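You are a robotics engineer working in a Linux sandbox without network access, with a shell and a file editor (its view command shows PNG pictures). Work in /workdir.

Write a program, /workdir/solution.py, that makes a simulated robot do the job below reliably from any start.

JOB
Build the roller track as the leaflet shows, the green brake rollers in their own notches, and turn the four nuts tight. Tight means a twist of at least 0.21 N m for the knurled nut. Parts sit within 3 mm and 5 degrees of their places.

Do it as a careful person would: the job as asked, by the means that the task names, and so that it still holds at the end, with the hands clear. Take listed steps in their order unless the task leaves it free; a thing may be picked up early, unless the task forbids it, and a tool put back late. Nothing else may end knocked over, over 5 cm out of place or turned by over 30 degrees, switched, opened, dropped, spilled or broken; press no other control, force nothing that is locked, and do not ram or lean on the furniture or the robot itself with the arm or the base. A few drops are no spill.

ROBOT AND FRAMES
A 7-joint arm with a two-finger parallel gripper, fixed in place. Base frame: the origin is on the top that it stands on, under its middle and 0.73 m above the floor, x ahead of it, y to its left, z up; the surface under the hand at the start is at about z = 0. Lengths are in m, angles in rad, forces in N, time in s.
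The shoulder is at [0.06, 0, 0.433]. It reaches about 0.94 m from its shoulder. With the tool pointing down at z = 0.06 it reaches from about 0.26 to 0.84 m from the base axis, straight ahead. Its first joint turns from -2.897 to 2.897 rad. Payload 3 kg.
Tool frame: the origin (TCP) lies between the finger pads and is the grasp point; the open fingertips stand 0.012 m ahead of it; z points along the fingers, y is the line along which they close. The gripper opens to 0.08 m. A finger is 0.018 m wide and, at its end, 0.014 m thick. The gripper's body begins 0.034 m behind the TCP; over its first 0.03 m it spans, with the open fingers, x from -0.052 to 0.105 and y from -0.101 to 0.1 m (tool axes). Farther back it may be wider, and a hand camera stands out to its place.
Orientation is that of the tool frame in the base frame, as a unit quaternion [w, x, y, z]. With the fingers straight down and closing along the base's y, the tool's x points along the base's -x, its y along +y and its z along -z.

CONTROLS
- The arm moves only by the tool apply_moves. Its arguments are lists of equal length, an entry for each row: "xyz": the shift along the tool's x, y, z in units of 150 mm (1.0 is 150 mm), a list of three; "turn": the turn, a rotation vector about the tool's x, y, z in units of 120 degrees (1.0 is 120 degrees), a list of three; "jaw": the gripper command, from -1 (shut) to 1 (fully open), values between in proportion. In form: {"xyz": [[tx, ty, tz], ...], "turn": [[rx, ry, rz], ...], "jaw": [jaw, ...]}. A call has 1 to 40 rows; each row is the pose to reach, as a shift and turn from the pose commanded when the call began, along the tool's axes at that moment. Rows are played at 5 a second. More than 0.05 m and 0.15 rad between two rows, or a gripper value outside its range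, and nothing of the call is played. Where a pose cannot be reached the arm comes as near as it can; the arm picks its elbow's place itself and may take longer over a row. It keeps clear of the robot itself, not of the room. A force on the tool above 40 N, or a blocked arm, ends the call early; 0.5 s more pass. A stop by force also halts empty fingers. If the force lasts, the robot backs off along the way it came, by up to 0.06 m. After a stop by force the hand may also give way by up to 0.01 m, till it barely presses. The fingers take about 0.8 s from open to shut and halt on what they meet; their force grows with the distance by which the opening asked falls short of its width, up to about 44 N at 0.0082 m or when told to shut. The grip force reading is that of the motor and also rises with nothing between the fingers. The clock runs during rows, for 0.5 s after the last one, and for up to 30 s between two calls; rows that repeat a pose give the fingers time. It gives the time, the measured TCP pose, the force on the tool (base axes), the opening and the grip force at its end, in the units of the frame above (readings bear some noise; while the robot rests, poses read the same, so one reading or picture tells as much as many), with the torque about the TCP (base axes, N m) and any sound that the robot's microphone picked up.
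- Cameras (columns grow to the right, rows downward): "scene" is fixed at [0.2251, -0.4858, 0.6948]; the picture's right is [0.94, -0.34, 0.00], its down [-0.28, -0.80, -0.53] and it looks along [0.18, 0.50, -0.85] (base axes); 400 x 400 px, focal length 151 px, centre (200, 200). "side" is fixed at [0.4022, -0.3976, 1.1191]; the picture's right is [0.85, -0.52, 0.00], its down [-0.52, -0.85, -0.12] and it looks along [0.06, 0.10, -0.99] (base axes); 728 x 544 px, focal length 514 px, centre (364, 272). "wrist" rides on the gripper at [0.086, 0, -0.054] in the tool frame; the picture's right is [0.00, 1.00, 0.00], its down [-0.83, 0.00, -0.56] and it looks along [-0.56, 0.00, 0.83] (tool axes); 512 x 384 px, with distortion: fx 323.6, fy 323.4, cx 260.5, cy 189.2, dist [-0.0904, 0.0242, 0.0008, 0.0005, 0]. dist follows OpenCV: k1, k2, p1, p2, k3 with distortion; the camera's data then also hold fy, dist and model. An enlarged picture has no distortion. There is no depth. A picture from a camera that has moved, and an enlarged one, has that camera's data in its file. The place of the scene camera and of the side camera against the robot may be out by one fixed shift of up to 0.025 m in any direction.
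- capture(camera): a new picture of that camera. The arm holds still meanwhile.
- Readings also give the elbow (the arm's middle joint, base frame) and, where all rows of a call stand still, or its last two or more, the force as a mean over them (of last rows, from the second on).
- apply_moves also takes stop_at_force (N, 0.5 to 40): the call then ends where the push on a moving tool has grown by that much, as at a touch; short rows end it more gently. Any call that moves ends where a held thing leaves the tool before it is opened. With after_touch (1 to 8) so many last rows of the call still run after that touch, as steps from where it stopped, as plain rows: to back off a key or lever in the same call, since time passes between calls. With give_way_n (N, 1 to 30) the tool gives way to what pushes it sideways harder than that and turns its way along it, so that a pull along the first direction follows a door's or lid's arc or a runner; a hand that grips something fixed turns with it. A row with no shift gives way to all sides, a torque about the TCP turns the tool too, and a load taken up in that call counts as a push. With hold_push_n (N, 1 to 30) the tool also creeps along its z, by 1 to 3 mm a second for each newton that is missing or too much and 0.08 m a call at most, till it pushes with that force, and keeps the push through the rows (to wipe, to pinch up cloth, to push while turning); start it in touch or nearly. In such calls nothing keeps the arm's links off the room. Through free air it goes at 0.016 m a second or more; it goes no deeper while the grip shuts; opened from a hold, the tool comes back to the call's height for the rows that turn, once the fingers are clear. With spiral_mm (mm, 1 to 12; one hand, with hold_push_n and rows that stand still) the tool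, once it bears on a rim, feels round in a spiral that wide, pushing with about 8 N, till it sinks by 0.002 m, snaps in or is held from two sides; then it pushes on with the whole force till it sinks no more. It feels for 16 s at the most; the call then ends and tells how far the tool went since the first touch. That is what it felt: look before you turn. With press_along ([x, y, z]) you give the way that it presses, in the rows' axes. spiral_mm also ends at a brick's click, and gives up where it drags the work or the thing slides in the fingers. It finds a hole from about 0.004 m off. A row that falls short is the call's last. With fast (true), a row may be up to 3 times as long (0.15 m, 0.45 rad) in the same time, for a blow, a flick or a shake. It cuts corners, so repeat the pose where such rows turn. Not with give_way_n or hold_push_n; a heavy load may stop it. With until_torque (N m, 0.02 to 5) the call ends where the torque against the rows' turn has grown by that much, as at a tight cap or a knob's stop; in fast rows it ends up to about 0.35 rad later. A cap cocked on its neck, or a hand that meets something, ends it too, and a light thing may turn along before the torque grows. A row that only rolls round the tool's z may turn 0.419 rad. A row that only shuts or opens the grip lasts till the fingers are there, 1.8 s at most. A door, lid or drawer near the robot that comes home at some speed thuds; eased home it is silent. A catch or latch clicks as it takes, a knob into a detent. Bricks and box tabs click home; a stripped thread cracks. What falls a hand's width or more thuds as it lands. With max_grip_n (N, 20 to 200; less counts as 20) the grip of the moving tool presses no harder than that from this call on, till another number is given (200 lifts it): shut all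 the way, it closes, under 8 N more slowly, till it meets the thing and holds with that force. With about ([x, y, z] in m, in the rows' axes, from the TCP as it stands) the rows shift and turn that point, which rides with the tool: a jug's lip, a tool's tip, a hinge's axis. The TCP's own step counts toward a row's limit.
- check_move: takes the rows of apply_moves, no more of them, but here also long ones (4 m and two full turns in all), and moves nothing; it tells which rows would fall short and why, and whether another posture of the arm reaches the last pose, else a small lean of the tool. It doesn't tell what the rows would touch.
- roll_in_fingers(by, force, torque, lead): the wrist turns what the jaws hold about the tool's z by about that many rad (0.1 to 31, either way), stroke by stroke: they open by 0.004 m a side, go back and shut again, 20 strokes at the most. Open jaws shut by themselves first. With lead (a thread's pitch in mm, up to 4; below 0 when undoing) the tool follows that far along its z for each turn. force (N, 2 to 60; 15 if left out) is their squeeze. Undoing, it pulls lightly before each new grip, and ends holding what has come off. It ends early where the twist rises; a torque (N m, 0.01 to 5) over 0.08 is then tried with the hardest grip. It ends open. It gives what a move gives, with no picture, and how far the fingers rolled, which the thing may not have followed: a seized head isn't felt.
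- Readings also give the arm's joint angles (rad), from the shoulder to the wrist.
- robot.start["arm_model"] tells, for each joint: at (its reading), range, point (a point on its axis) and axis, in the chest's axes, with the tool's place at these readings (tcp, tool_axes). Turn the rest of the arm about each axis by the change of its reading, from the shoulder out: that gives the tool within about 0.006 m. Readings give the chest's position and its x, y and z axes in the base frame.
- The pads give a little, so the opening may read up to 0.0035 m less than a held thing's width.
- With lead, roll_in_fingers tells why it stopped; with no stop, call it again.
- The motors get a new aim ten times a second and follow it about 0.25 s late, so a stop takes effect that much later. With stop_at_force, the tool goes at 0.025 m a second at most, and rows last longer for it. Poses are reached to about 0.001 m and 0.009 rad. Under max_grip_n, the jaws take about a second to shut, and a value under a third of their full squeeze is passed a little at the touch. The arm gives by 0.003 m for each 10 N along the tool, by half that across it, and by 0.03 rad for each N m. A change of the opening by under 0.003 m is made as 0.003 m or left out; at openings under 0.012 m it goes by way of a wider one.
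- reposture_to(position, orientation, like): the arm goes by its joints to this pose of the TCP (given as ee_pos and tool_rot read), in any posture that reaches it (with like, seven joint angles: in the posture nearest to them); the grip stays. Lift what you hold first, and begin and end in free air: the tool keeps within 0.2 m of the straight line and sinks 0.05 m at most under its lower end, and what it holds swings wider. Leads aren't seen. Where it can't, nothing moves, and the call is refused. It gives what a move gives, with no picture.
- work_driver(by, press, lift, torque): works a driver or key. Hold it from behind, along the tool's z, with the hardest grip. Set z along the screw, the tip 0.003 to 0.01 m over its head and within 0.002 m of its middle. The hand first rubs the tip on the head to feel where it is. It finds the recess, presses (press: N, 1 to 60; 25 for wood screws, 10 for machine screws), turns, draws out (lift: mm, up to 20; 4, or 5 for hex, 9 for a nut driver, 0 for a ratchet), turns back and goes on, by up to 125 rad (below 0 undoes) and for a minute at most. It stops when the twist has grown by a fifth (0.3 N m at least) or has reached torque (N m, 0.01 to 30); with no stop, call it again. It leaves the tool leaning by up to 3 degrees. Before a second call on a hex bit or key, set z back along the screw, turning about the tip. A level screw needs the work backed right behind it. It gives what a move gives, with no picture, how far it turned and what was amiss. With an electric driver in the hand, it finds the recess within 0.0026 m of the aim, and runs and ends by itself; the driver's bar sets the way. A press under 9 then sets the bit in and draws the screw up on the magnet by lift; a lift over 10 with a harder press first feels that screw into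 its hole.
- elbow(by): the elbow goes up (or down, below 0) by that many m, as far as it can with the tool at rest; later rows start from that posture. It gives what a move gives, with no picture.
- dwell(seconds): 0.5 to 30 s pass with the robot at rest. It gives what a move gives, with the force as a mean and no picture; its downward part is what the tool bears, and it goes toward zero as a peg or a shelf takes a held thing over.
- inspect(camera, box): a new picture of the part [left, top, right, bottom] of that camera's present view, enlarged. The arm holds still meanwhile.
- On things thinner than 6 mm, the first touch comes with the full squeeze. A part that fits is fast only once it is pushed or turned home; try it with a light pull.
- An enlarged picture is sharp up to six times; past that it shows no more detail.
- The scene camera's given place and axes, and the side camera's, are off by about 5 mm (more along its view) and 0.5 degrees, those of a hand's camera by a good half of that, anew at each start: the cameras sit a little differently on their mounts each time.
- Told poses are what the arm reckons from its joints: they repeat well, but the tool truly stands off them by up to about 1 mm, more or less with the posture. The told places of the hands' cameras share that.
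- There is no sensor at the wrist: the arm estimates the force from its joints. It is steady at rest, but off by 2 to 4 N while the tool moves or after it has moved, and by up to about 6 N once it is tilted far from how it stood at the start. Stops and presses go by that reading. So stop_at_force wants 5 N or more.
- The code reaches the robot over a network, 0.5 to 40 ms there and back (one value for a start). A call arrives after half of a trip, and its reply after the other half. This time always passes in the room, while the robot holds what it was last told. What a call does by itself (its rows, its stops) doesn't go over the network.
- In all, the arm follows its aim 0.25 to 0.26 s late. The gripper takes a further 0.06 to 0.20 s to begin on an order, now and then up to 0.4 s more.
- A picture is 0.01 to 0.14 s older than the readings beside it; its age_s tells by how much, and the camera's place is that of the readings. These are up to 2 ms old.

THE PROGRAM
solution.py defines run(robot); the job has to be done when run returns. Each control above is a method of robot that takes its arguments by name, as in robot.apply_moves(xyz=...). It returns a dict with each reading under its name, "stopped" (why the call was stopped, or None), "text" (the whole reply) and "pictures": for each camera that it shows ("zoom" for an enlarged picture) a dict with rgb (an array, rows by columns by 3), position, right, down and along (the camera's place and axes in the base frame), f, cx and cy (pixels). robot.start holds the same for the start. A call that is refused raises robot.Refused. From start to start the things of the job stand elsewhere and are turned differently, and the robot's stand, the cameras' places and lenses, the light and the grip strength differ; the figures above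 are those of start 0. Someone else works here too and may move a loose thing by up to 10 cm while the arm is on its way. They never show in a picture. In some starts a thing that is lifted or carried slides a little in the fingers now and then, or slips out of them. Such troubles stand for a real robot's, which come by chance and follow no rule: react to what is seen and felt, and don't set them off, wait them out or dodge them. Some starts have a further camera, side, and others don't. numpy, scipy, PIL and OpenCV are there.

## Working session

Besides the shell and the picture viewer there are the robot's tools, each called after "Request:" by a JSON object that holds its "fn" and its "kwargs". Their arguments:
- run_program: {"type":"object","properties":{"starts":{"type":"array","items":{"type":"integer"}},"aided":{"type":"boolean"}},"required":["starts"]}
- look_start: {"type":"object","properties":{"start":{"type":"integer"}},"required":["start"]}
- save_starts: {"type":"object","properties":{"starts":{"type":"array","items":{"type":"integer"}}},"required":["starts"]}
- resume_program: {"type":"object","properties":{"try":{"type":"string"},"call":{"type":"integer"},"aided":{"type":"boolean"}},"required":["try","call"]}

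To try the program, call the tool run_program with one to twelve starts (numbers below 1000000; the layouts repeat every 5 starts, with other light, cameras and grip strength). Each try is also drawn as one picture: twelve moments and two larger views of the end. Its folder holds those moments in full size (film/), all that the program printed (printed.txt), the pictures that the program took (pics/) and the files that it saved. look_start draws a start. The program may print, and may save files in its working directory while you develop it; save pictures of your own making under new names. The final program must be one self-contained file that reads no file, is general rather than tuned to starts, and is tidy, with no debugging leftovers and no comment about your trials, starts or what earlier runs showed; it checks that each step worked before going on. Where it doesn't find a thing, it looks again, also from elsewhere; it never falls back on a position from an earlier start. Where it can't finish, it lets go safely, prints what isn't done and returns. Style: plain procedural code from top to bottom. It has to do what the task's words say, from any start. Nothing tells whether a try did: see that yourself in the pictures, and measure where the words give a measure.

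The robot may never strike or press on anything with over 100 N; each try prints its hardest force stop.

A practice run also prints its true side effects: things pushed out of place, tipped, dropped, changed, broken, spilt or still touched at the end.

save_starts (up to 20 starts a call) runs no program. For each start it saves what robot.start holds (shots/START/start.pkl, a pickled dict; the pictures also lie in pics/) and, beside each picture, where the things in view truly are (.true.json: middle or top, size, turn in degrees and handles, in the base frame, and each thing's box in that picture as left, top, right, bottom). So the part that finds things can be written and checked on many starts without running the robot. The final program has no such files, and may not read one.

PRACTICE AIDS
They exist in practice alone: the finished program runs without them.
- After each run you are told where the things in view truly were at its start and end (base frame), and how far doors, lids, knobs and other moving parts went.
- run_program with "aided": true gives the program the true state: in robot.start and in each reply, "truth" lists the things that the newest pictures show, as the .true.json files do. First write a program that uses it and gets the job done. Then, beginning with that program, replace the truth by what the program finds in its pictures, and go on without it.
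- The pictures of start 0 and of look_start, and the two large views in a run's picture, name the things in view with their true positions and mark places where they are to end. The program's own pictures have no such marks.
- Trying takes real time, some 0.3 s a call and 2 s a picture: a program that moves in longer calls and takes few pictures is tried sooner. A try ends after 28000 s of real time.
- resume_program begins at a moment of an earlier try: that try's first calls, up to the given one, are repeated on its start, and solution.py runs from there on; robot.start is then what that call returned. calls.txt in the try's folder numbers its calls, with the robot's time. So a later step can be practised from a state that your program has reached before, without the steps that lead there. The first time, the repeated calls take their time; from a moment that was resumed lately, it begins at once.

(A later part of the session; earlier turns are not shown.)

View /workdir/v/a.png

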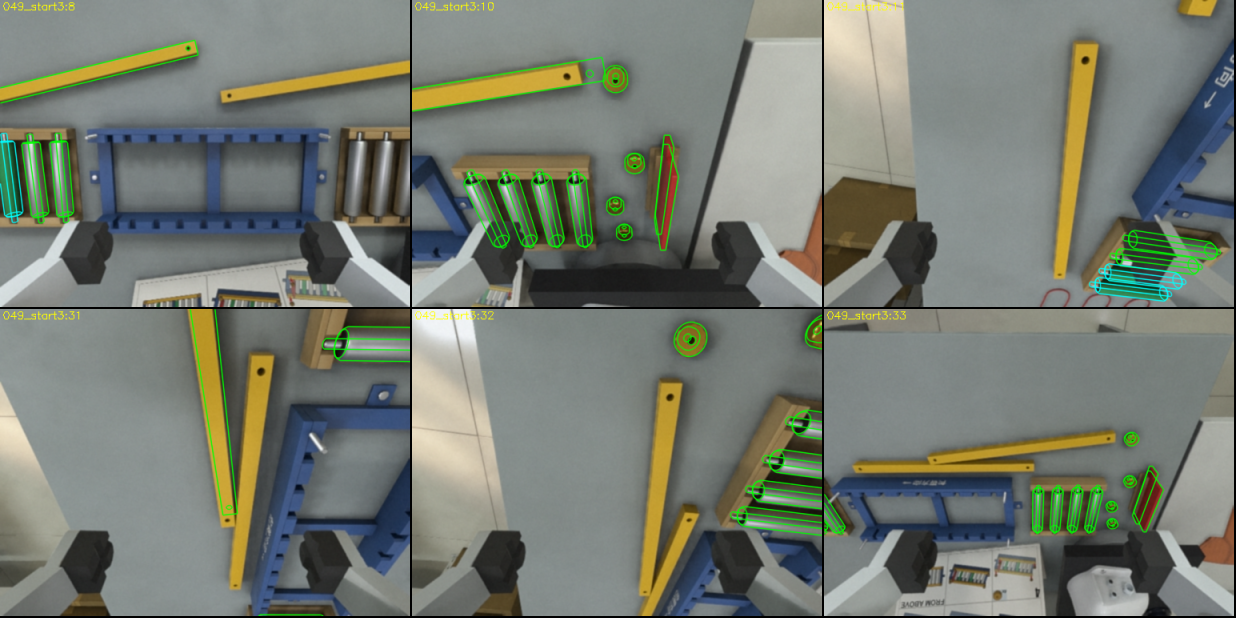

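```bash
cd /workdir; cat build.sh; wc -l dev/p*.py; cat dev/p1_geo.py
```

```text
#!/bin/bash
# build.sh [dbg [trial.py [statefile]]]
cd /workdir
cat dev/p1_geo.py dev/p2_see.py dev/p3_move.py dev/p4_job.py > solution.py
if [ "$1" = dbg ]; then cat dev/dbg.py >> solution.py
  [ -n "$2" ] && cat "$2" >> solution.py
  [ -n "$3" ] && echo "STATE = '$(base64 -w0 $3)'" >> solution.py
fi
python3 -m pyflakes solution.py 2>/dev/null | head; python3 -c "import ast;ast.parse(open('solution.py').read())"
  236 dev/p1_geo.py
  490 dev/p2_see.py
  169 dev/p3_move.py
  575 dev/p4_job.py
 1470 total
"""Builds the roller track of the leaflet: rollers and end stop, then the rails, then the nuts.

Things are found by fitting simple solid models to the edges in the hand camera's pictures.
Poses are 4 x 4 matrices in the base frame; lengths are in m and angles in rad.
"""
import contextlib
import itertools

import cv2
import numpy as np
from scipy.spatial.transform import Rotation

inv = np.linalg.inv
norm = np.linalg.norm
QUARTER = np.pi / 2


# ---------------------------------------------------------------- geometry

def pose(place=(0, 0, 0), turn=(0, 0, 0)):
    T = np.eye(4)
    T[:3, :3] = cv2.Rodrigues(np.array(turn, float))[0]
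    T[:3, 3] = place
    return T


def level(place, yaw=0.0):
    return pose(place, (0, 0, yaw))


def raised(T, height):
    return pose((0, 0, height)) @ T


def backed(tool, by):
    return tool @ pose((0, 0, -by))


def apply(T, points):
    return np.asarray(points, float) @ T[:3, :3].T + T[:3, 3]


def difference(A, B):
    """The shift and the turn that lead from A to B, in A's axes."""
    D = inv(A) @ B
    return D[:3, 3], Rotation.from_matrix(D[:3, :3]).as_rotvec()


def distance(A, B):
    return norm(A[:3, 3] - B[:3, 3])


def heading(T):
    return np.arctan2(T[1, 0], T[0, 0])


def between(a, b):
    """The pose midway between two points, with its x toward the second."""
    x, y, z = b - a
    return level((a + b) / 2, np.arctan2(y, x)) @ pose(turn=(0, -np.arctan2(z, np.hypot(x, y)), 0))


def both_ways(*amounts):
    return [0] + [sign * amount for amount in amounts for sign in (1, -1)]


def box(x, y, z, bevel=0.0):
    """The corners of a box with the given extents."""
    corners = np.array(list(itertools.product(x, y, z)), float)
    if not bevel:
        return corners
    inward = np.sign(corners.mean(0) - corners) * bevel
    return np.vstack([corners + inward * keep for keep in 1 - np.eye(3)])


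def drum(rings, axis):
    """The corners of a round solid, given as (radius, place along the axis) pairs."""
    a = np.linspace(0, 2 * np.pi, 48, endpoint=False)
    corners = [np.c_[r * np.cos(a), r * np.sin(a), np.full(len(a), at)] for r, at in rings]
    return np.roll(np.vstack(corners), axis + 1, axis=1)


def dots(solids, spacing):
    """Points spread through these boxes."""
    points = []
    for solid in solids:
        axes = [np.linspace(a, b, 2 + int((b - a) / spacing)) for a, b in zip(solid.min(0), solid.max(0))]
        points.append(np.array(list(itertools.product(*axes))))
    return np.vstack(points)


def blocks(T, solids, is_round=False, margin=0.0):
    """Solids as obstacles, boxes or else cylinders along x: for each, the way into its axes and half its size."""
    way = inv(T)
    return [(pose(-(s.min(0) + s.max(0)) / 2) @ way, np.ptp(s, axis=0) / 2 + margin, is_round) for s in solids]


def among(obstacles, points):
    """These points in the axes of each obstacle, with the obstacles' half sizes and whether they are round."""
    way, half, is_round = (np.array(column) for column in zip(*obstacles))
    return points @ way[:, :3, :3].transpose(0, 2, 1) + way[:, None, :3, 3], half[:, None], is_round


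def gaps(points, obstacles):
    """The distance from each obstacle to each of these points; below zero inside it."""
    local, half, is_round = among(obstacles, points)
    out = np.abs(local) - half
    out[is_round, :, 1] = norm(local[is_round, :, 1:], axis=2) - half[is_round, :, 1]
    out[is_round, :, 2] = -1
    return norm(np.maximum(out, 0), axis=2) + np.minimum(out.max(2), 0)


def clearance(points, obstacles):
    return gaps(points, obstacles).min()


def near(T, obstacles, within):
    return list(itertools.compress(obstacles, gaps(T[None, :3, 3], obstacles)[:, 0] < within)) if obstacles else []


def hidden(eye, points, obstacles):
    """Tells which points lie behind an obstacle."""
    local, half, is_round = among(obstacles, np.vstack([eye, points]))
    start = local[:, :1]
    ray = local[:, 1:] - start + 1e-12
    a, b = (-half - start) / ray, (half - start) / ray
    enter = np.maximum(np.minimum(a, b).max(2), 0)
    leave = np.minimum(np.maximum(a, b).min(2), 1 - 0.002 / norm(ray, axis=2))
    start, ray = start[..., 1:], ray[..., 1:]
    nearest = start + ray * np.clip(-(start * ray).sum(2) / (ray * ray).sum(2), enter, leave)[..., None]
    return ((enter < leave) & (~is_round[:, None] | (norm(nearest, axis=2) < half[..., 1]))).any(0)


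# ---------------------------------------------------------------- the kit

SIDES = (-1, 1)
DARK = (-0.35, -0.35, -0.35)
WALL_TOP = 0.045
STUD_TOP = 0.0752
STUDS = list(itertools.product((-0.186, 0.186), (-0.081, 0.081)))
NOTCHES = 0.1337 - 0.04187 * np.arange(8)  # counted from the end stop's slot
SLOT = 0.1637
THREAD = 0.007  # how far a nut runs down its stud
PITCH = 0.001
TIGHT = 0.21
SWING = 0.9  # how far the hand may turn either way over a stud, with the leaflet behind it

# A part's origin is its middle; x runs along it and z is up. The fingers close along its y.
#   tint:    weighs the logarithms of red, green and blue so that it outscores its surroundings
#   marks:   dark discs on it (holes, bearings), each with the way it faces
#   nest:    the piece of tray or holder that stands round it
#   rest:    the height of its middle as it is laid out
#   heights: the heights at which its ends may lie after a fall, and lies: the ways it may then be turned
#   rise:    where it is held, above its middle
#   entry:   how deep it goes into its seat, and drop: from how high above that it may be let go
#   play, stray, slide: how far a guess at its pose may be out: as laid out, after a fall, in the fingers
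#   blur:    the least slide in the fingers that the camera can tell
FRAME = dict(
    name='frame', colour='blue', tint=(-1, 0, 1), size=(0.43, 0.19), marks=[],
    solids=[box((-0.2, 0.2), (s * 0.07, s * 0.0918), (0, WALL_TOP), 0.0003) for s in SIDES]
    + [box(x, (-0.075, 0.075), (0, 0.012), 0.0003) for x in ((-0.2, -0.176), (-0.022, 0.002), (0.176, 0.2))]
    + [box((s * 0.185, s * 0.222), (-0.0122, 0.0122), (0, 0.004), 0.0003) for s in SIDES])

STEEL = dict(
    name='steel roller', colour='grey', tint=None, size=(0.162, 0.026),
    solids=[drum([(r, s * x) for s in SIDES for r, x in ((0.013, 0.0635), (0.0115, 0.0665))], 0),
            drum([(r, s * x) for s in SIDES for r, x in ((0.004, 0.08), (0.003, 0.081))], 0)],
    marks=[(drum([(0.011, s * 0.0665)], 0), (s, 0, 0)) for s in SIDES],
    nest=[box((s * 0.07, s * 0.089), (-0.023, 0.023), (-0.026, 0.004)) for s in SIDES]
    + [box((-0.07, 0.07), (-0.019, 0.019), (-0.026, -0.02))],
    rest=0.026, heights=(0.012, 0.036, 0.06), lies=[pose()], rise=0.004, entry=0.013, drop=0.005,
    play=(0.02, 0.02, 0.0045, 0, 0.025, 0.2), stray=(0.02, 0.02, 0.015, 0, 0.15, 0.2),
    slide=(0.005, 0.002, 0.005, 0, 0.1, 0.015), blur=0.0035)

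GREEN = dict(STEEL, name='green roller', colour='green')

STOP = dict(
    name='end stop', colour='red', tint=(1, -1, 0), size=(0.163, 0.0075), marks=[],
    solids=[box((-0.0676, 0.0676), (-0.00375, 0.00375), (-0.033, 0.033), 0.0004),
            box((-0.0815, 0.0815), (-0.00375, 0.00375), (-0.033, -0.0036), 0.0004)],
    nest=[box((-0.055, 0.055), (-0.016, 0.016), (-0.038, -0.013))],
    rest=0.038, heights=(0.01, 0.035, 0.06),
    lies=[pose(turn=(roll, 0, 0)) for roll in both_ways(0.5, 1, QUARTER, 2.1)], rise=0.026, entry=0.03, drop=0.015,
    play=(0.02, 0.02, 0.0015, 0.05, 0.01, 0.2), stray=(0.02, 0.02, 0.015, 0.25, 0.15, 0.2),
    slide=(0.005, 0.001, 0.005, 0, 0.1, 0.01), blur=0.003)

RAIL = dict(
    name='rail', colour='yellow', tint=(1, 0, -1), size=(0.4, 0.02), nest=[],
    solids=[box((-0.2, 0.2), (-0.01, 0.01), (-0.009, 0.009), 0.0005)],
    marks=[(drum([(0.0036, 0.009)], 2) + (s * 0.186, 0, 0), (0, 0, 1)) for s in SIDES],
    rest=0.009, heights=(0.009, 0.032, 0.056, 0.08, 0.105), lies=[pose()],
    rise=0.0085, entry=0.0305, drop=0.004,
    play=(0.03, 0.02, 0.0006, 0, 0.0015, 0.2), stray=(0.03, 0.02, 0.015, 0.03, 0.1, 0.2),
    slide=(0, 0.001, 0.005, 0, 0.1, 0.01), blur=0.0)

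NUT = dict(
    name='nut', colour='yellow', tint=(1, 0, -1), size=(0.028, 0.028), nest=[],
    solids=[drum([(0.0125, -0.0041), (0.0131, -0.0033), (0.0131, 0.0075), (0.0124, 0.0087)], 2),
            drum([(0.0091, -0.0083), (0.0091, 0)], 2)],
    marks=[(drum([(0.0033, 0.0087)], 2), (0, 0, 1)), (drum([(0.0033, -0.0083)], 2), (0, 0, -1))],
    rest=0.0087, heights=(0.011, 0.033, 0.055),
    lies=[pose(), pose(turn=(0, np.pi, 0))]
    + [level((0, 0, 0), k * np.pi / 4) @ pose(turn=(0, QUARTER, 0)) for k in range(8)],
    rise=0.007, entry=0.006, drop=0.003,
    play=(0.02, 0.02, 0.0006, 0, 0, 0), stray=(0.01, 0.01, 0.01, 0.25, 0.25, 0),
    slide=(0.001, 0.001, 0.004, 0, 0.025, 0), blur=0.002)

BENCH_TOP = blocks(pose(), [box((-2, 2), (-2, 2), (-1, 0))])

# The robot: its shoulder and its stand, and its hand in the tool's axes.
SHOULDER = np.array([0.06, 0, 0.433])
STAND = blocks(pose(), [box((-0.21, 0.15), (-0.115, 0.115), (0, 0.1)), box((-0.22, 0.159), (-0.124, 0.124), (0.06, 0.105))])
CAMERA = pose((0.086, 0, -0.054), (0, -0.597, 0))
LENS_IN_CAMERA_AXES = np.array([0, -0.0408, -0.093])
HAND = np.vstack([dots([box((-0.021, 0.021), (-0.101, 0.101), (-0.06, -0.034)),
                        box((-0.031, 0.031), (-0.101, 0.101), (-0.1, -0.06)),
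                        box((-0.052, -0.02), (-0.017, 0.017), (-0.09, -0.041))], 0.012),
                  apply(CAMERA, dots([box((-0.0125, 0.0125), (-0.012, 0.012), (-0.025, 0))], 0.008))])
DOWN = np.diag([-1.0, 1.0, -1.0, 1.0])
YAWS = (-1.85, 1.9)  # the ways the hand can face all over the bench, given its last joint's range


def finger_solids(opening):
    half = opening / 2
    return ([box((-0.009, 0.009), (s * half, s * (half + 0.014)), (-0.01, 0.012)) for s in SIDES]
            + [box((-0.011, 0.011), (s * (half + 0.002), s * (half + y)), (-0.034, z))
               for s in SIDES for y, z in ((0.02, -0.008), (0.028, -0.016))])


def is_roller(part):
    return part is STEEL or part is GREEN


# What the robot knows at present: its last readings, the cameras' corrections, the things seen.
now = dict(jaw=1.0, mount=np.eye(4), white={}, held=None, loose=[], placed=[], nests=[])
```

```bash
cd /workdir; cat dev/p2_see.py
```

```text
# ---------------------------------------------------------------- seeing

def as_view(shot, camera):
    u, _, vt = np.linalg.svd(np.c_[shot['right'], shot['down'], shot['along']])
    told = np.eye(4)
    told[:3, :3] = u @ vt
    told[:3, 3] = shot['position']
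    if camera == 'wrist':
        told[:3, 3] = now['tool'][:3, 3] + told[:3, :3] @ LENS_IN_CAMERA_AXES
    rgb = cv2.GaussianBlur(shot['rgb'].astype(np.float32), (0, 0), 0.6)
    tone = np.log(cv2.GaussianBlur(rgb, (0, 0), 0.6) + 3)
    white = now['white'].setdefault(camera, np.median(tone.reshape(-1, 3), 0))
    fingers = blocks(now['tool'], finger_solids(now['width']), margin=0.002)
    return dict(rgb=rgb, tone=tone - white, told=told, camera=told @ now['mount'] if camera == 'wrist' else told,
                f=shot['f'], centre=np.array([shot['cx'], shot['cy']]) - 0.5, fingers=fingers)


def look(robot, camera='wrist', window=None):
    """An undistorted picture of the camera's whole view, or of a window of it."""
    height, width = now['shapes'][camera]
    reply = robot.inspect(camera=camera, box=window or [0, 0, width, height])
    return as_view(reply['pictures']['zoom'], camera)


def look_closer(robot, view, uv):
    """An enlarged picture round these pixels of a whole view of the hand camera."""
    height, width = now['shapes']['wrist']
    size = np.array([width, height])
    half = size / 2 * np.clip(1.5 * (np.ptp(uv, axis=0) / size).max(), 1 / 6, 1)
    middle = view['centre'] + 1.04 * ((uv.min(0) + uv.max(0)) / 2 - view['centre'])
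    middle = np.clip(middle, half, size - half)
    return look(robot, window=[int(v) for v in (*(middle - half), *(middle + half))])


def pixels(view, in_camera):
    return view['f'] * in_camera[..., :2] / in_camera[..., 2:] + view['centre']


def project(view, points):
    return pixels(view, apply(inv(view['camera']), points))


def on_plane(view, uv, height):
    """Where the lines of sight through these pixels meet a level plane."""
    rays = np.c_[(uv - view['centre']) / view['f'], np.ones(len(uv))] @ view['camera'][:3, :3].T
    eye = view['camera'][:3, 3]
    return eye + rays * ((height - eye[2]) / np.minimum(rays[:, 2], -1e-3))[:, None]


def sample(image, uv, mode=cv2.INTER_LINEAR):
    uv = uv.astype(np.float32)
    return cv2.remap(image, uv[..., 0], uv[..., 1], mode, borderMode=cv2.BORDER_REPLICATE)


def coloured(tone, colour):
    red, blue = tone[..., 0] - tone[..., 1], tone[..., 2] - tone[..., 1]
    if colour == 'blue':
        return (blue - red > 0.4) & (blue > 0.15)
    if colour == 'yellow':
        return (blue < -0.62) & (red > 0) & (red < 0.6)
    if colour == 'red':
        return (red > 0.7) & (blue > -0.4)
    if colour == 'green':
        return (red < -0.4) & (blue < -0.1)
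    return (np.abs(red) < 0.17) & (np.abs(blue) < 0.2)


def silhouette(view, to_camera, solid):
    """The corners of a convex solid's outline, in its own axes and in the picture."""
    depth = apply(to_camera, solid)[:, 2] - 0.015
    front = depth > 0
    if not front.any():
        return None
    if not front.all():
        a, b = solid[front][:, None], solid[~front][None]
        share = depth[front][:, None] / (depth[front][:, None] - depth[~front][None])
        solid = np.vstack([solid[front], (a + (b - a) * share[..., None]).reshape(-1, 3)])
    uv = pixels(view, apply(to_camera, solid))
    order = cv2.convexHull(uv.astype(np.float32), returnPoints=False)[:, 0]
    return solid[order], uv[order]


def cover(view, T, solids):
    """The pixels that these solids fill."""
    mask = np.zeros(view['rgb'].shape[:2], np.uint8)
    for solid in solids:
        hull = silhouette(view, inv(view['camera']) @ T, solid)
        if hull is not None:
            cv2.fillConvexPoly(mask, np.round(hull[1] * 8).astype(np.int32), 1, shift=3)
    return mask


def outline(view, T, solid):
    """Points evenly spread on a solid's outline: in its axes, in the picture, and the way outward."""
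    to_camera = inv(view['camera']) @ T
    hull = silhouette(view, to_camera, solid)
    if hull is None:
        return np.zeros((0, 3)), np.zeros((0, 2)), np.zeros((0, 2))
    corners, uv = (np.vstack([h, h[:1]]) for h in hull)
    depth = apply(to_camera, corners)[:, 2]
    run = np.r_[0, np.cumsum(norm(np.diff(uv, axis=0), axis=1))]
    spacing = np.clip(run[-1] / 30, 2, 5)
    at = np.arange(spacing / 2, run[-1], spacing)
    k = np.searchsorted(run, at) - 1
    t = (at - run[k]) / (run[k + 1] - run[k])
    t = t * depth[k] / (t * depth[k] + (1 - t) * depth[k + 1])
    points = corners[k] + (corners[k + 1] - corners[k]) * t[:, None]
    along = uv[k + 1] - uv[k]
    along /= norm(along, axis=1, keepdims=True)
    return points, pixels(view, apply(to_camera, points)), along[:, ::-1] * (1, -1)


def nearest_edges(view, uv, outward, tint, reach):
    """Searches across an outline for a step in colour; gives its offset and whether there is one."""
    steps = np.arange(-reach - 5, reach + 6)
    line = uv[:, None] + outward[:, None] * steps[None, :, None]
    along = outward[:, None, ::-1] * (1, -1)
    profile = np.mean([sample(view['rgb'], line + along * by) for by in (-1.5, 0, 1.5)], 0)
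    tone = np.log(profile + 6)
    step = (tone[:, 3:-7] + tone[:, 4:-6] - tone[:, 6:-4] - tone[:, 7:-3]) / 2
    if tint is None:
        slope = (tone[:, :-10] - tone[:, 3:-7] + tone[:, 7:-3] - tone[:, 10:]) / 2
        shade = np.maximum(np.abs(step.mean(2)) - np.abs(slope.mean(2)), 0)
        strength = np.minimum(0.7 * shade, 0.3) + 1.6 * norm(step - step.mean(2, keepdims=True), axis=2)
    else:
        strength = step @ np.array(tint, float)
    best = np.argmax(strength * (1 - 0.4 * (steps[5:-5] / reach) ** 2), 1)
    rows = np.arange(len(best))
    window = profile[rows[:, None], best[:, None] + np.arange(11)]
    inner, outer = window[:, 1:3].mean(1), window[:, 8:10].mean(1)
    inside = np.einsum('nkc,nc->n', window[:, 3:8] - outer[:, None], inner - outer)
    inside = inside / (((inner - outer) ** 2).sum(1) + 1e-6) - 2.5
    found = strength[rows, best] > (0.07 if tint is None else 0.15)
    return steps[5:-5][best] + np.where(np.abs(inside) < 1.5, inside, 0), found


def edges(view, part, T, reach, obstacles):
    """Pairs the points of a part's outline that should show with the edges found near them."""
    eye = apply(inv(T), view['camera'][:3, 3])
    height, width = view['rgb'].shape[:2]
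    filled = cover(view, T, part['solids'])
    marks = [mark for mark, facing in part['marks'] if (eye - mark[0]) @ facing > 0.2 * norm(eye - mark[0])]
    pairs = [(np.zeros((0, 3)), np.zeros((0, 2)), np.zeros((0, 2)), np.zeros(0, bool))]
    for solid, is_mark in [(s, False) for s in part['solids']] + [(m, True) for m in marks]:
        points, uv, outward = outline(view, T, solid)
        shown = (uv > 6).all(1) & (uv < (width - 7, height - 7)).all(1)
        shown &= ~hidden(view['camera'][:3, 3], apply(T, points), view['fingers'] + obstacles)
        if shown.any() and not is_mark:
            along = outward[:, ::-1] * (1, -1)
            beside = np.stack([uv + outward * a + along * b for a in (2.5, 5) for b in (-2, 0, 2)], 1)
            shown &= ~sample(filled, beside, cv2.INTER_NEAREST).any(1)
        if shown.any():
            points, uv, outward = points[shown], uv[shown], outward[shown]
            offset, found = nearest_edges(view, uv, outward, DARK if is_mark else part['tint'], reach)
            pairs.append((points, uv + outward * offset[:, None], outward, found))
    return [np.concatenate(column) for column in zip(*pairs)]


def misfit(view, T, pairs):
    points, uv, outward, found = pairs
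    return np.where(found, ((project(view, apply(T, points)) - uv) * outward).sum(1), 1e3)


def solve(residuals, x, play, scales):
    """Robust least squares over several views; play tells how far from zero each unknown may lie."""
    free = np.flatnonzero(play)
    prior = 1 / np.asarray(play, float)[free] ** 2
    scale = np.concatenate([np.full(len(r), s) for r, s in zip(residuals(x), scales)])
    x = x.copy()
    for _ in range(4):
        r = np.concatenate(residuals(x))
        J = np.stack([np.concatenate(residuals(x + 1e-6 * np.eye(len(x))[k])) - r for k in free], 1) / 1e-6
        weight = 0.25 / (1 + (r / scale) ** 2) ** 2
        x[free] -= np.linalg.solve(J.T @ (J * weight[:, None]) + np.diag(prior), J.T @ (weight * r) + prior * x[free])
    return x


def fit(views, part, guess, play, obstacles=(), slack=0.015):
    """The pose near the guess at which a part's outline lies on the edges, and how well it does.

    Besides the pose, each view may show the part a little too thick or thin. The agreement is the
    share of the outline that is matched, with the part's ends counting double.
    """
    x = np.zeros(6 + len(views))
    scales = [view['f'] / distance(guess, view['camera']) for view in views]
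    for share in (1, 0.6, 0.3, 0, 0):
        reaches = [int(np.clip(share * slack * scale, 3, 40)) for scale in scales]
        T = guess @ pose(x[:3], x[3:6])
        pairs = [edges(view, part, T, reach, list(obstacles)) for view, reach in zip(views, reaches)]
        if np.median([found.sum() for *_, found in pairs]) < 12:
            return guess, 0.0

        def residuals(x):
            T = guess @ pose(x[:3], x[3:6])
            return [misfit(v, T, p) + swell for v, p, swell in zip(views, pairs, x[6:])]

        x = solve(residuals, x, list(play) + [0.5] * len(views), [reach / 2 for reach in reaches])
    agreement = []
    for r, (points, *_), scale in zip(residuals(x), pairs, scales):
        matched = np.abs(r) < max(1.2, 0.0006 * scale)
        at_end = np.abs(points[:, 0]) > 0.39 * part['size'][0]
        shares = [matched[some].mean() for some, least in ((at_end, 8), (at_end | ~at_end, 0)) if some.sum() > least]
        agreement.append(np.mean(shares or 0))
    return guess @ pose(x[:3], x[3:6]), np.mean(agreement)


def calibrate(views, frame):
    """Finds the hand camera's true mounting together with the frame's pose."""
    play = [0.02, 0.02, 0, 0, 0, 0.1] + [0.004] * 3 + [0.006] * 3 + [0.5]
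    x = np.zeros(13)
    for reach in (16, 10, 6, 4, 3):
        pairs = [edges(view, FRAME, frame @ pose(x[:3], x[3:6]), reach, []) for view in views]

        def residuals(x):
            T, mount = frame @ pose(x[:3], x[3:6]), pose(x[6:9], x[9:12])
            return [misfit(dict(v, camera=v['told'] @ mount), T, p) + x[12] for v, p in zip(views, pairs)]

        x = solve(residuals, x, play, [reach / 2] * len(views))
        now['mount'] = pose(x[6:9], x[9:12])
        for view in views:
            view['camera'] = view['told'] @ now['mount']
    return frame @ pose(x[:3], x[3:6]), np.mean(np.abs(np.concatenate(residuals(x))) < 1.2)


def blobs(mask, least):
    """The outlines of a mask's patches, as pixels."""
    contours, _ = cv2.findContours(mask.astype(np.uint8), cv2.RETR_EXTERNAL, cv2.CHAIN_APPROX_NONE)
    return [c[:, 0].astype(float) for c in contours if cv2.contourArea(c) >= least]


def guesses_by_colour(view, part, masked, height):
    """The ends of the patches that have a part's colour and about its size; a rail may show in pieces."""
    mask = cv2.morphologyEx((coloured(view['tone'], part['colour']) & ~masked).astype(np.uint8),
                            cv2.MORPH_CLOSE, np.ones((3, 3), np.uint8))
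    length, width = part['size']
    patches = [on_plane(view, uv, height) for uv in sorted(blobs(mask, 25), key=len, reverse=True)]
    found = []
    while patches:
        patch = patches.pop(0)
        middle, sides, angle = cv2.minAreaRect(patch[:, :2].astype(np.float32))
        T = level((*middle, height), np.radians(angle) + (QUARTER if sides[0] < sides[1] else 0))
        if part is RAIL and max(sides) > 0.08:
            in_line = [(np.abs(apply(inv(T), other)[:, :2]) < (length - max(sides) / 2, 0.025)).all() for other in patches]
            patch = np.vstack([patch, *itertools.compress(patches, in_line)])
            patches = [other for other, joined in zip(patches, in_line) if not joined]
        along = apply(inv(T), patch)[:, 0]
        if 0.5 * length < np.ptp(along) < 1.3 * length + 0.02 and 0.5 * width < min(sides) < width + 0.45 * length + 0.01:
            found.append(apply(T, [(along.min(), 0, 0), (along.max(), 0, 0)]))
    return found


def guesses_by_edges(view, part, masked, height):
    """The ends of what may be rollers: pairs of parallel edges with the right colour between them."""
    cell, n = 0.0015, 321
    centre = on_plane(view, view['centre'][None], height)[0]
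    grid = (np.stack(np.meshgrid(np.arange(n), np.arange(n)), -1) - n // 2) * cell + centre[:2]
    in_camera = apply(inv(view['camera']), np.dstack([grid, np.full((n, n), height)]))
    in_camera[..., 2] = np.maximum(in_camera[..., 2], 1e-3)
    uv = pixels(view, in_camera)
    shown = (uv > 0).all(2) & (uv < view['rgb'].shape[1::-1]).all(2)
    tone = sample(view['tone'], uv)
    own = coloured(tone, part['colour']) & shown & (sample(masked.astype(np.uint8), uv, cv2.INTER_NEAREST) == 0)
    tone = tone - 0.6 * tone.mean(2, keepdims=True)
    gx, gy = (cv2.Sobel(tone, cv2.CV_32F, *axis) / 4 * shown[..., None] for axis in ((1, 0), (0, 1)))
    xx, xy, yy = (gx * gx).sum(2), (gx * gy).sum(2), (gy * gy).sum(2)
    best, best_yaw = np.zeros((n, n), np.float32), np.zeros((n, n))
    for degrees in range(0, 180, 3):
        c, s = np.cos(np.radians(degrees)), np.sin(np.radians(degrees))
        along = np.sqrt(np.abs(c * c * xx + 2 * c * s * xy + s * s * yy))
        across = np.sqrt(np.abs(s * s * xx - 2 * c * s * xy + c * c * yy))
        maps = np.dstack([np.clip(across - 2 * along, 0, 0.1) * 10, np.clip(along, 0, 0.15) / 0.15, own])
        turn = cv2.getRotationMatrix2D((n // 2, n // 2), degrees, 1)
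        side, end, body = cv2.split(cv2.warpAffine(maps.astype(np.float32), turn, (n, n)))
        side = cv2.dilate(cv2.blur(side, (75, 1)), np.ones((3, 1), np.uint8))
        tips = cv2.dilate(cv2.blur(end, (1, 13)), np.ones((1, 9), np.uint8))
        score = np.minimum(np.roll(side, 9, 0), np.roll(side, -9, 0)) * cv2.blur(body, (81, 11)) ** 2
        score *= (0.3 + (np.roll(tips, 44, 1) + np.roll(tips, -44, 1)) / 2) * (1 - cv2.blur(end, (75, 9)))
        score = cv2.warpAffine(score, turn, (n, n), flags=cv2.WARP_INVERSE_MAP | cv2.INTER_LINEAR)
        best_yaw[score > best] = np.radians(degrees)
        best = np.maximum(best, score)
    found = []
    while best.max() > 0.1 and len(found) < 16:
        at = np.unravel_index(best.argmax(), best.shape)
        T = level((*grid[at], height), best_yaw[at])
        best[(np.abs((grid - grid[at]) @ T[:2, :2]) < (0.09, 0.014)).all(2)] = 0
        eye = apply(inv(T), view['camera'][:3, 3])
        parallax = 0.011 * eye[0] / norm(eye[1:])  # the side that shows is nearer than the axis
        found.append(ends(part, T @ pose((parallax, 0, 0))))
    return found


def guesses(view, part, height, known):
    """The ends of all that may be a part of this kind at about this height, but for the known things."""
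    masked = cover(view, now['tool'], finger_solids(now['width']))
    for kind, T in known:
        if kind['colour'] == part['colour'] and not is_roller(kind):
            masked |= cover(view, T, kind['solids'])
    masked = cv2.dilate(masked, np.ones((5, 5), np.uint8)) > 0
    found = (guesses_by_edges if is_roller(part) else guesses_by_colour)(view, part, masked, height)
    return [guess for guess in found if not coincides(view, part, between(*guess), known, 0.008)]


def coincides(view, part, T, things, within):
    """Tells whether a part at this pose would show where one of these things of its shape does."""
    uv = project(view, ends(part, T))
    return any(kind['size'] == part['size'] and overlap(part, between(*on_plane(view, uv, U[2, 3])), U, within)
               for kind, U in things)


def lies(view, part, guess):
    """The poses, at any height and slant, in which a part would show where the guess does."""
    for heights in itertools.product(part['heights'], repeat=2):
        if np.ptp(heights) < 0.4 * part['size'][0]:
            T = between(*on_plane(view, project(view, guess), np.array(heights)))
            yield from (T @ lie for lie in part['lies'])


def bench():
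    """Axes on the bench under the frame's middle: x along the frame, y toward the leaflet behind it."""
    return level((*now['frame'][:2, 3], 0), now['ahead'] - QUARTER)


def leaflet():
    """The room that is left to the leaflet, which leans back."""
    return blocks(bench() @ pose((0, 0.125, 0), (-0.49, 0, 0)), [box((-0.33, 0.33), (0, 0.2), (0, 0.31))])


def obstacles(part=None, T=None):
    """All that is known to stand on the bench, but for this loose part."""
    things = now['placed'] + [(kind, U) for kind, U in now['loose'] if kind is not part or not overlap(part, T, U)]
    studs = [box((x - 0.004, x + 0.004), (y - 0.004, y + 0.004), (0, STUD_TOP)) for x, y in STUDS]
    found = blocks(now['frame'], FRAME['solids'] + studs) + leaflet()
    for kind, U in things:
        found += blocks(U, kind['solids'], is_roller(kind))
    for kind, U in now['nests'] + now['loose']:
        found += nest_round(kind, U)
    return found


def nest_round(part, T):
    return blocks(level((*T[:2, 3], part['rest']), heading(T)), part['nest']) if at_rest(part, T) else []


def at_rest(part, T):
    """Tells whether a part lies level, at the height at which it was laid out."""
    return abs(T[2, 3] - part['rest']) < 0.0045 and abs(T[2, 0]) < 0.04 and T[2, 2] > 0.99


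def gleam(view, T):
    """How much brighter than both of its flanks the brightest line along a roller is."""
    eye = apply(inv(T), view['camera'][:3, 3])
    across = np.array([0, -eye[2], eye[1]]) / norm(eye[1:])
    points = np.linspace(-0.055, 0.055, 23)[:, None, None] * (1, 0, 0) + np.linspace(-0.0115, 0.0115, 13)[:, None] * across
    profile = np.median(sample(view['tone'], project(view, apply(T, points))).mean(2), 0)
    peak = profile.argmax()
    return profile[peak] - max(profile[:peak + 1].min(), profile[peak:].min())


def painted(view, part, T):
    """The share of a part's place in the picture that has its colour."""
    inside = cover(view, T, part['solids']) > 0
    return (coloured(view['tone'], part['colour']) & inside).sum() / (inside.sum() + 1)


def supported(part, T):
    """The pose shifted up and aside till the part is out of the bench and the things that it lies on."""
    around = obstacles(part, T) + BENCH_TOP
    core = np.linspace(-0.3, 0.3, 9)[:, None] * (part['size'][0], 0, 0)
    nudges = [pose(apply(level((0, 0, 0), heading(T)), (0, aside, 0.0007))) for aside in both_ways(0.001)]
    for _ in range(20):
        if clearance(apply(T, core), around) < np.ptp(part['solids'][0], axis=0).min() / 2 - 0.0015:
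            T = max((nudge @ T for nudge in nudges), key=lambda U: clearance(apply(U, core), around))
    return T


def believable(views, part, T):
    """Tells that a part at this pose is inside nothing else, that most of it shows, and that it has its finish."""
    around = obstacles(part, T)
    if distance(supported(part, T), T) > 0.008 or T[2, 3] > 0.1:
        return False
    if not any(gleam(view, T) > 0.22 if part is STEEL else painted(view, part, T) > 0.4 for view in views):
        return False
    return any(len(edges(view, part, T, 3, around)[0]) > 0.55 * len(edges(view, part, T, 3, [])[0]) for view in views)


def best_fits(views, part, starts, play, least, known):
    """Fits a part from all these starts; gives the different poses that agree well enough, the best first."""
    slack = 0.015 if part is STOP else 0.008
    fits = [fit(views, part, T, play, obstacles(part, T) + nest_round(part, T), slack) for T in starts]
    found = []
    for T, agreement in sorted(fits, key=lambda pair: -pair[1]):
        taken = known + [(part, U) for U in found]
        if agreement > least and not all(coincides(view, part, T, taken, 0.014) for view in views):
            found += [T] if believable(views, part, T) else []
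    return found


def detect(view, part):
    """The poses of the parts of a kind that lie as they were laid out."""
    starts = [between(*guess) for guess in guesses(view, part, part['rest'], now['placed'])]
    return best_fits([view], part, starts, part['play'], 0.5, now['placed'])


def detect_astray(views, part, hint, within, least):
    """The poses of the parts of a kind, not known as yet, that lie anyhow near a hint."""
    known = now['placed'] + now['loose']
    starts = [T for view in views for guess in guesses(view, part, hint[2, 3], known)
              if distance(between(*guess), hint) < within for T in lies(view, part, guess)]
    return [supported(part, T) for T in best_fits(views, part, starts, part['stray'], least, known)]


def in_sight(view, points):
    """Tells whether all these points are in the picture and clear of the fingers."""
    height, width = view['rgb'].shape[:2]
    uv = project(view, points)
    inside = (uv > 8).all() and (uv < (width - 8, height - 8)).all()
    ahead = (apply(inv(view['camera']), points)[:, 2] > 0).all()
    return inside and ahead and not hidden(view['camera'][:3, 3], points, view['fingers']).any()


def ends(part, T):
    return apply(T, [(s * part['size'][0] / 2, 0, 0) for s in SIDES])


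def take_stock(view, parts):
    """Brings the list of loose parts up to date with what a picture shows."""
    for part in parts:
        found = detect(view, part)
        whole = [T for T in found if in_sight(view, ends(part, T))]
        kept = [(kind, T) for kind, T in now['loose'] if kind is not part or not any(overlap(part, T, U) for U in whole)]
        cut = [T for T in found if not any(overlap(part, T, U) for U in whole + [U for kind, U in kept if kind is part])]
        now['loose'] = kept + [(part, T) for T in whole + (cut if part is not NUT else [])]


def overlap(part, A, B, within=0.018):
    """Tells whether two sightings of a kind of part are of the same one."""
    along, across, _ = np.abs(difference(level(A[:3, 3], heading(A)), B)[0])
    parallel = part is NUT or abs(np.sin(heading(A) - heading(B))) < 0.35
    return parallel and across < within and along < max(within, part['size'][0] / 2)


# ---------------------------------------------------------------- the leaflet

def read_drawing(view):
    """The green rollers' notches, if the picture's middle shows the track drawn from above."""
    tone = view['tone']
    masks = {colour: coloured(tone, colour) for colour in ('yellow', 'green', 'blue')}
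    masks['red'] = (tone[..., 0] - tone[..., 1] > 0.5) & (tone[..., 2] - tone[..., 1] > -0.35)
    ink = cv2.dilate(np.any(list(masks.values()), axis=0).astype(np.uint8), np.ones((9, 9), np.uint8))
    middle = np.array(ink.shape[::-1]) / 2
    patches = [uv for uv in blobs(ink, 5000) if cv2.pointPolygonTest(uv.astype(np.float32), tuple(middle), False) > 0]
    if not patches:
        return None
    drawing = cv2.fillPoly(np.zeros_like(ink), [patches[0].astype(np.int32)], 1) > 0
    rails, reds, greens = (sorted(blobs(masks[c] & drawing, 60), key=len)[::-1] for c in ('yellow', 'red', 'green'))
    if len(rails) < 2 or not reds or len(greens) < 2:
        return None
    hull = cv2.convexHull(np.vstack(rails).astype(np.float32))[:, 0]
    rectangle = cv2.boxPoints(cv2.minAreaRect(hull))
    corners = np.array([hull[np.argmin(norm(hull - corner, axis=1))] for corner in rectangle])
    if norm(corners[0] - corners[1]) < norm(corners[1] - corners[2]):
        corners = np.roll(corners, 1, axis=0)
    plan = cv2.getPerspectiveTransform(corners, np.float32([(-0.2, -0.091), (0.2, -0.091), (0.2, 0.091), (-0.2, 0.091)]))
    red, *greens = (cv2.perspectiveTransform(uv[None], plan)[0] for uv in reds[:1] + greens[:2])
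    places = np.array([(uv.min(0) + uv.max(0)) / 2 for uv in [red] + greens])
    places[:, 0] *= np.sign(places[0, 0])
    notches = [int(np.argmin(np.abs(NOTCHES - x))) for x in places[1:, 0]]
    errors = places - [(x, 0) for x in (SLOT, *NOTCHES[notches])]
    square = all(np.ptp(uv[:, 0]) < 0.036 and np.ptp(uv[:, 1]) > 0.11 for uv in greens)
    return sorted(notches) if square and np.abs(errors).max() < 0.009 and notches[0] != notches[1] else None


def ink(view):
    """The pixels that are clearly coloured, with the gaps between near ones closed."""
    tone = view['tone']
    strong = (np.ptp(tone, axis=2) > 0.33).astype(np.uint8)
    size = int(view['f'] / 80) | 1
    return cv2.morphologyEx(strong, cv2.MORPH_CLOSE, np.ones((size, size), np.uint8))


def drawings(view):
    """The outlines of the patches of print that may show the track, the most nearly oblong first."""
    found = []
    for uv in blobs(ink(view), 600):
        hull = cv2.convexHull(uv.astype(np.float32))
        short, long = sorted(cv2.minAreaRect(hull)[1])
        if 1.5 < long / short < 4 and long < 200:
            found.append((cv2.contourArea(hull) / (short * long), uv))
    return [uv for _, uv in sorted(found, key=lambda pair: -pair[0])]
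```

```bash
cd /workdir; cat dev/p3_move.py
```

```text
# ---------------------------------------------------------------- moving

def note(reply):
    w, x, y, z = reply['tool_rot']
    now['tool'] = pose(reply['ee_pos'], Rotation.from_quat([x, y, z, w]).as_rotvec())
    now['width'], now['reply'] = reply['width'], reply
    return reply


def hand(place, yaw, tilt=0.0):
    """The tool pointing down, its camera facing along yaw; tilt turns the camera further down."""
    return level(place, yaw) @ pose(turn=(0, tilt, 0)) @ DOWN


def facing(tool):
    return heading(tool @ DOWN)


def viewpoint(target, away, yaw, tilt=0.0):
    """The tool pose from which the camera has a target in the middle of its picture."""
    return hand(target - apply(hand((0, 0, 0), yaw, tilt) @ CAMERA, (0, 0, away)), yaw, tilt)


def from_wrist(tool):
    """How far the shoulder lies from the wrist joint: across the tool's axis, and back along it."""
    x, y, z = apply(inv(tool), SHOULDER)
    return np.hypot(x, y) - 0.088, -z - 0.207


def span(tool):
    """The distance from the shoulder to the wrist; the elbow's range allows 0.213 to 0.72."""
    return np.hypot(*from_wrist(tool))


def strain(tool):
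    """Grows as a pose, or the way down to it, nears the ends of the elbow's and the wrist's ranges."""
    bend = np.arctan2(*from_wrist(tool))
    return 20 * max(0.0, 0.232 - span(backed(tool, 0.035))) + 8 * max(0.0, 0.76 - bend)


def within_reach(tool):
    """The pose moved out or in, till the arm is neither folded nor stretched and the hand is off its base."""
    outward = (tool[:3, 3] - SHOULDER) * (1, 1, 0)
    outward /= norm(outward)
    for _ in range(100):
        if 0.228 < span(tool) < 0.705 and norm(apply(tool, HAND)[:, :2], axis=1).min() > 0.145:
            break
        tool = pose(outward * (0.003 if span(tool) < 0.6 else -0.003)) @ tool
    return tool


def rows_through(start, stations, step):
    rows = []
    for station in stations:
        shift, turn = difference(start, station)
        count = max(1, int(np.ceil(max(norm(shift) / step, norm(turn) / 0.135))))
        rows += [start @ pose(shift * k / count, turn * k / count) for k in range(1, count + 1)]
        start = station
    return rows


def as_rows(start, rows):
    steps = [difference(start, row) for row in rows]
    return dict(xyz=[(shift / 0.15).tolist() for shift, _ in steps],
                turn=[(turn / np.radians(120)).tolist() for _, turn in steps], jaw=[now['jaw']] * len(rows))


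def move(robot, *stations, step=0.04, **options):
    """Moves the tool on straight lines through these poses; tells why it stopped, if it did."""
    start = now['tool']
    rows = rows_through(start, stations, step)
    while rows:
        reply = note(robot.apply_moves(**as_rows(start, rows[:40]), **options))
        if reply['stopped']:
            break
        start, rows = rows[:40][-1], rows[40:]
    return reply['stopped']


def settle(robot, goal):
    """Corrects the tool's pose till it is as near to the goal as the arm can aim."""
    for attempt in range(5):
        shift, turn = difference(now['tool'], goal)
        ease = 1 + attempt / 8
        if norm(shift[:2]) < 0.0006 * ease and abs(shift[2]) < 0.0012 and np.abs(turn).max() < 0.005 * ease:
            break
        if move(robot, now['tool'] @ pose(shift, turn * (np.abs(turn) > 0.004)), step=0.02):
            return False
    return distance(now['tool'], goal) < 0.003


def clear_height():
    """The tool's height at which the fingers and what they hold pass over the work."""
    part = now['held'] and now['held']['part']
    below = part['rise'] - part['solids'][0][:, 2].min() if part else 0.012
    return 0.095 + below


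def over(tool):
    return raised(tool, max(0.0, clear_height() - tool[2, 3]))


def route(goal):
    """Up, across and down to the goal, round the places and the turns that the arm cannot reach."""
    stations = [over(now['tool']), over(goal), goal]
    yaws = [facing(station) for station in stations[:2]]
    if np.ptp(yaws) > 2.5:
        stations.insert(1, hand((now['tool'][:3, 3] + goal[:3, 3]) / 2, np.mean(yaws)))
        stations[1] = over(stations[1])
    return [within_reach(row) for row in rows_through(now['tool'], stations, 0.035)[:-1]] + [goal]


def travel(robot, goal):
    """Goes over the work to a pose; if the arm's posture bars the way, backs away from its base first."""
    carrying = now['held'] is not None
    for _ in range(3):
        move(robot, *route(goal))
        shift, turn = difference(now['tool'], goal)
        if norm(shift) < 0.006 and norm(turn) < 0.04:
            return True
        if carrying and not holding():
            return False
        outward = (now['tool'][:3, 3] - SHOULDER) * (1, 1, 0)
        move(robot, within_reach(over(pose(outward * (0.4 / norm(outward) - 1) / 2) @ now['tool'])))
        untwist(robot)
    return False


def untwist(robot):
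    """With the upper arm near upright the first and third joints can wind against each other; this unwinds them."""
    reply = now['reply']
    first, second, third, *others = reply['joint angles']
    if abs(second) < 0.35 and abs(third) > 0.35:
        with contextlib.suppress(robot.Refused):
            like = [first + third, second * np.cos(third), 0, *others]
            note(robot.reposture_to(position=reply['ee_pos'], orientation=reply['tool_rot'], like=like))


def reachable(robot, *stations):
    rows = route(stations[0])
    rows = rows[:-3][::1 + len(rows) // 30] + rows[-3:] + list(stations[1:])
    return 'short' not in robot.check_move(**as_rows(now['tool'], rows))['text']


def jaw_for(opening):
    return float(np.clip(opening / 0.04 - 1, -1, 1))


def jaws(robot, opening):
    if jaw_for(opening) != now['jaw']:
        now['jaw'] = jaw_for(opening)
        move(robot, now['tool'])


def holding():
    """Tells from the opening whether the fingers still have the part."""
    part = now['held'] and now['held']['part']
    return bool(part) and -0.004 < now['width'] - part['size'][1] < (0.062 if part is STOP else 0.003)


def lower(robot, height, step=0.001):
    """Lowers the tool gently till it touches or has reached a height."""
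    return move(robot, raised(now['tool'], height - now['tool'][2, 3]), step=step, stop_at_force=9)


def pressing_down(force):
    return dict(hold_push_n=force, press_along=(-now['tool'][2, :3]).tolist())
```

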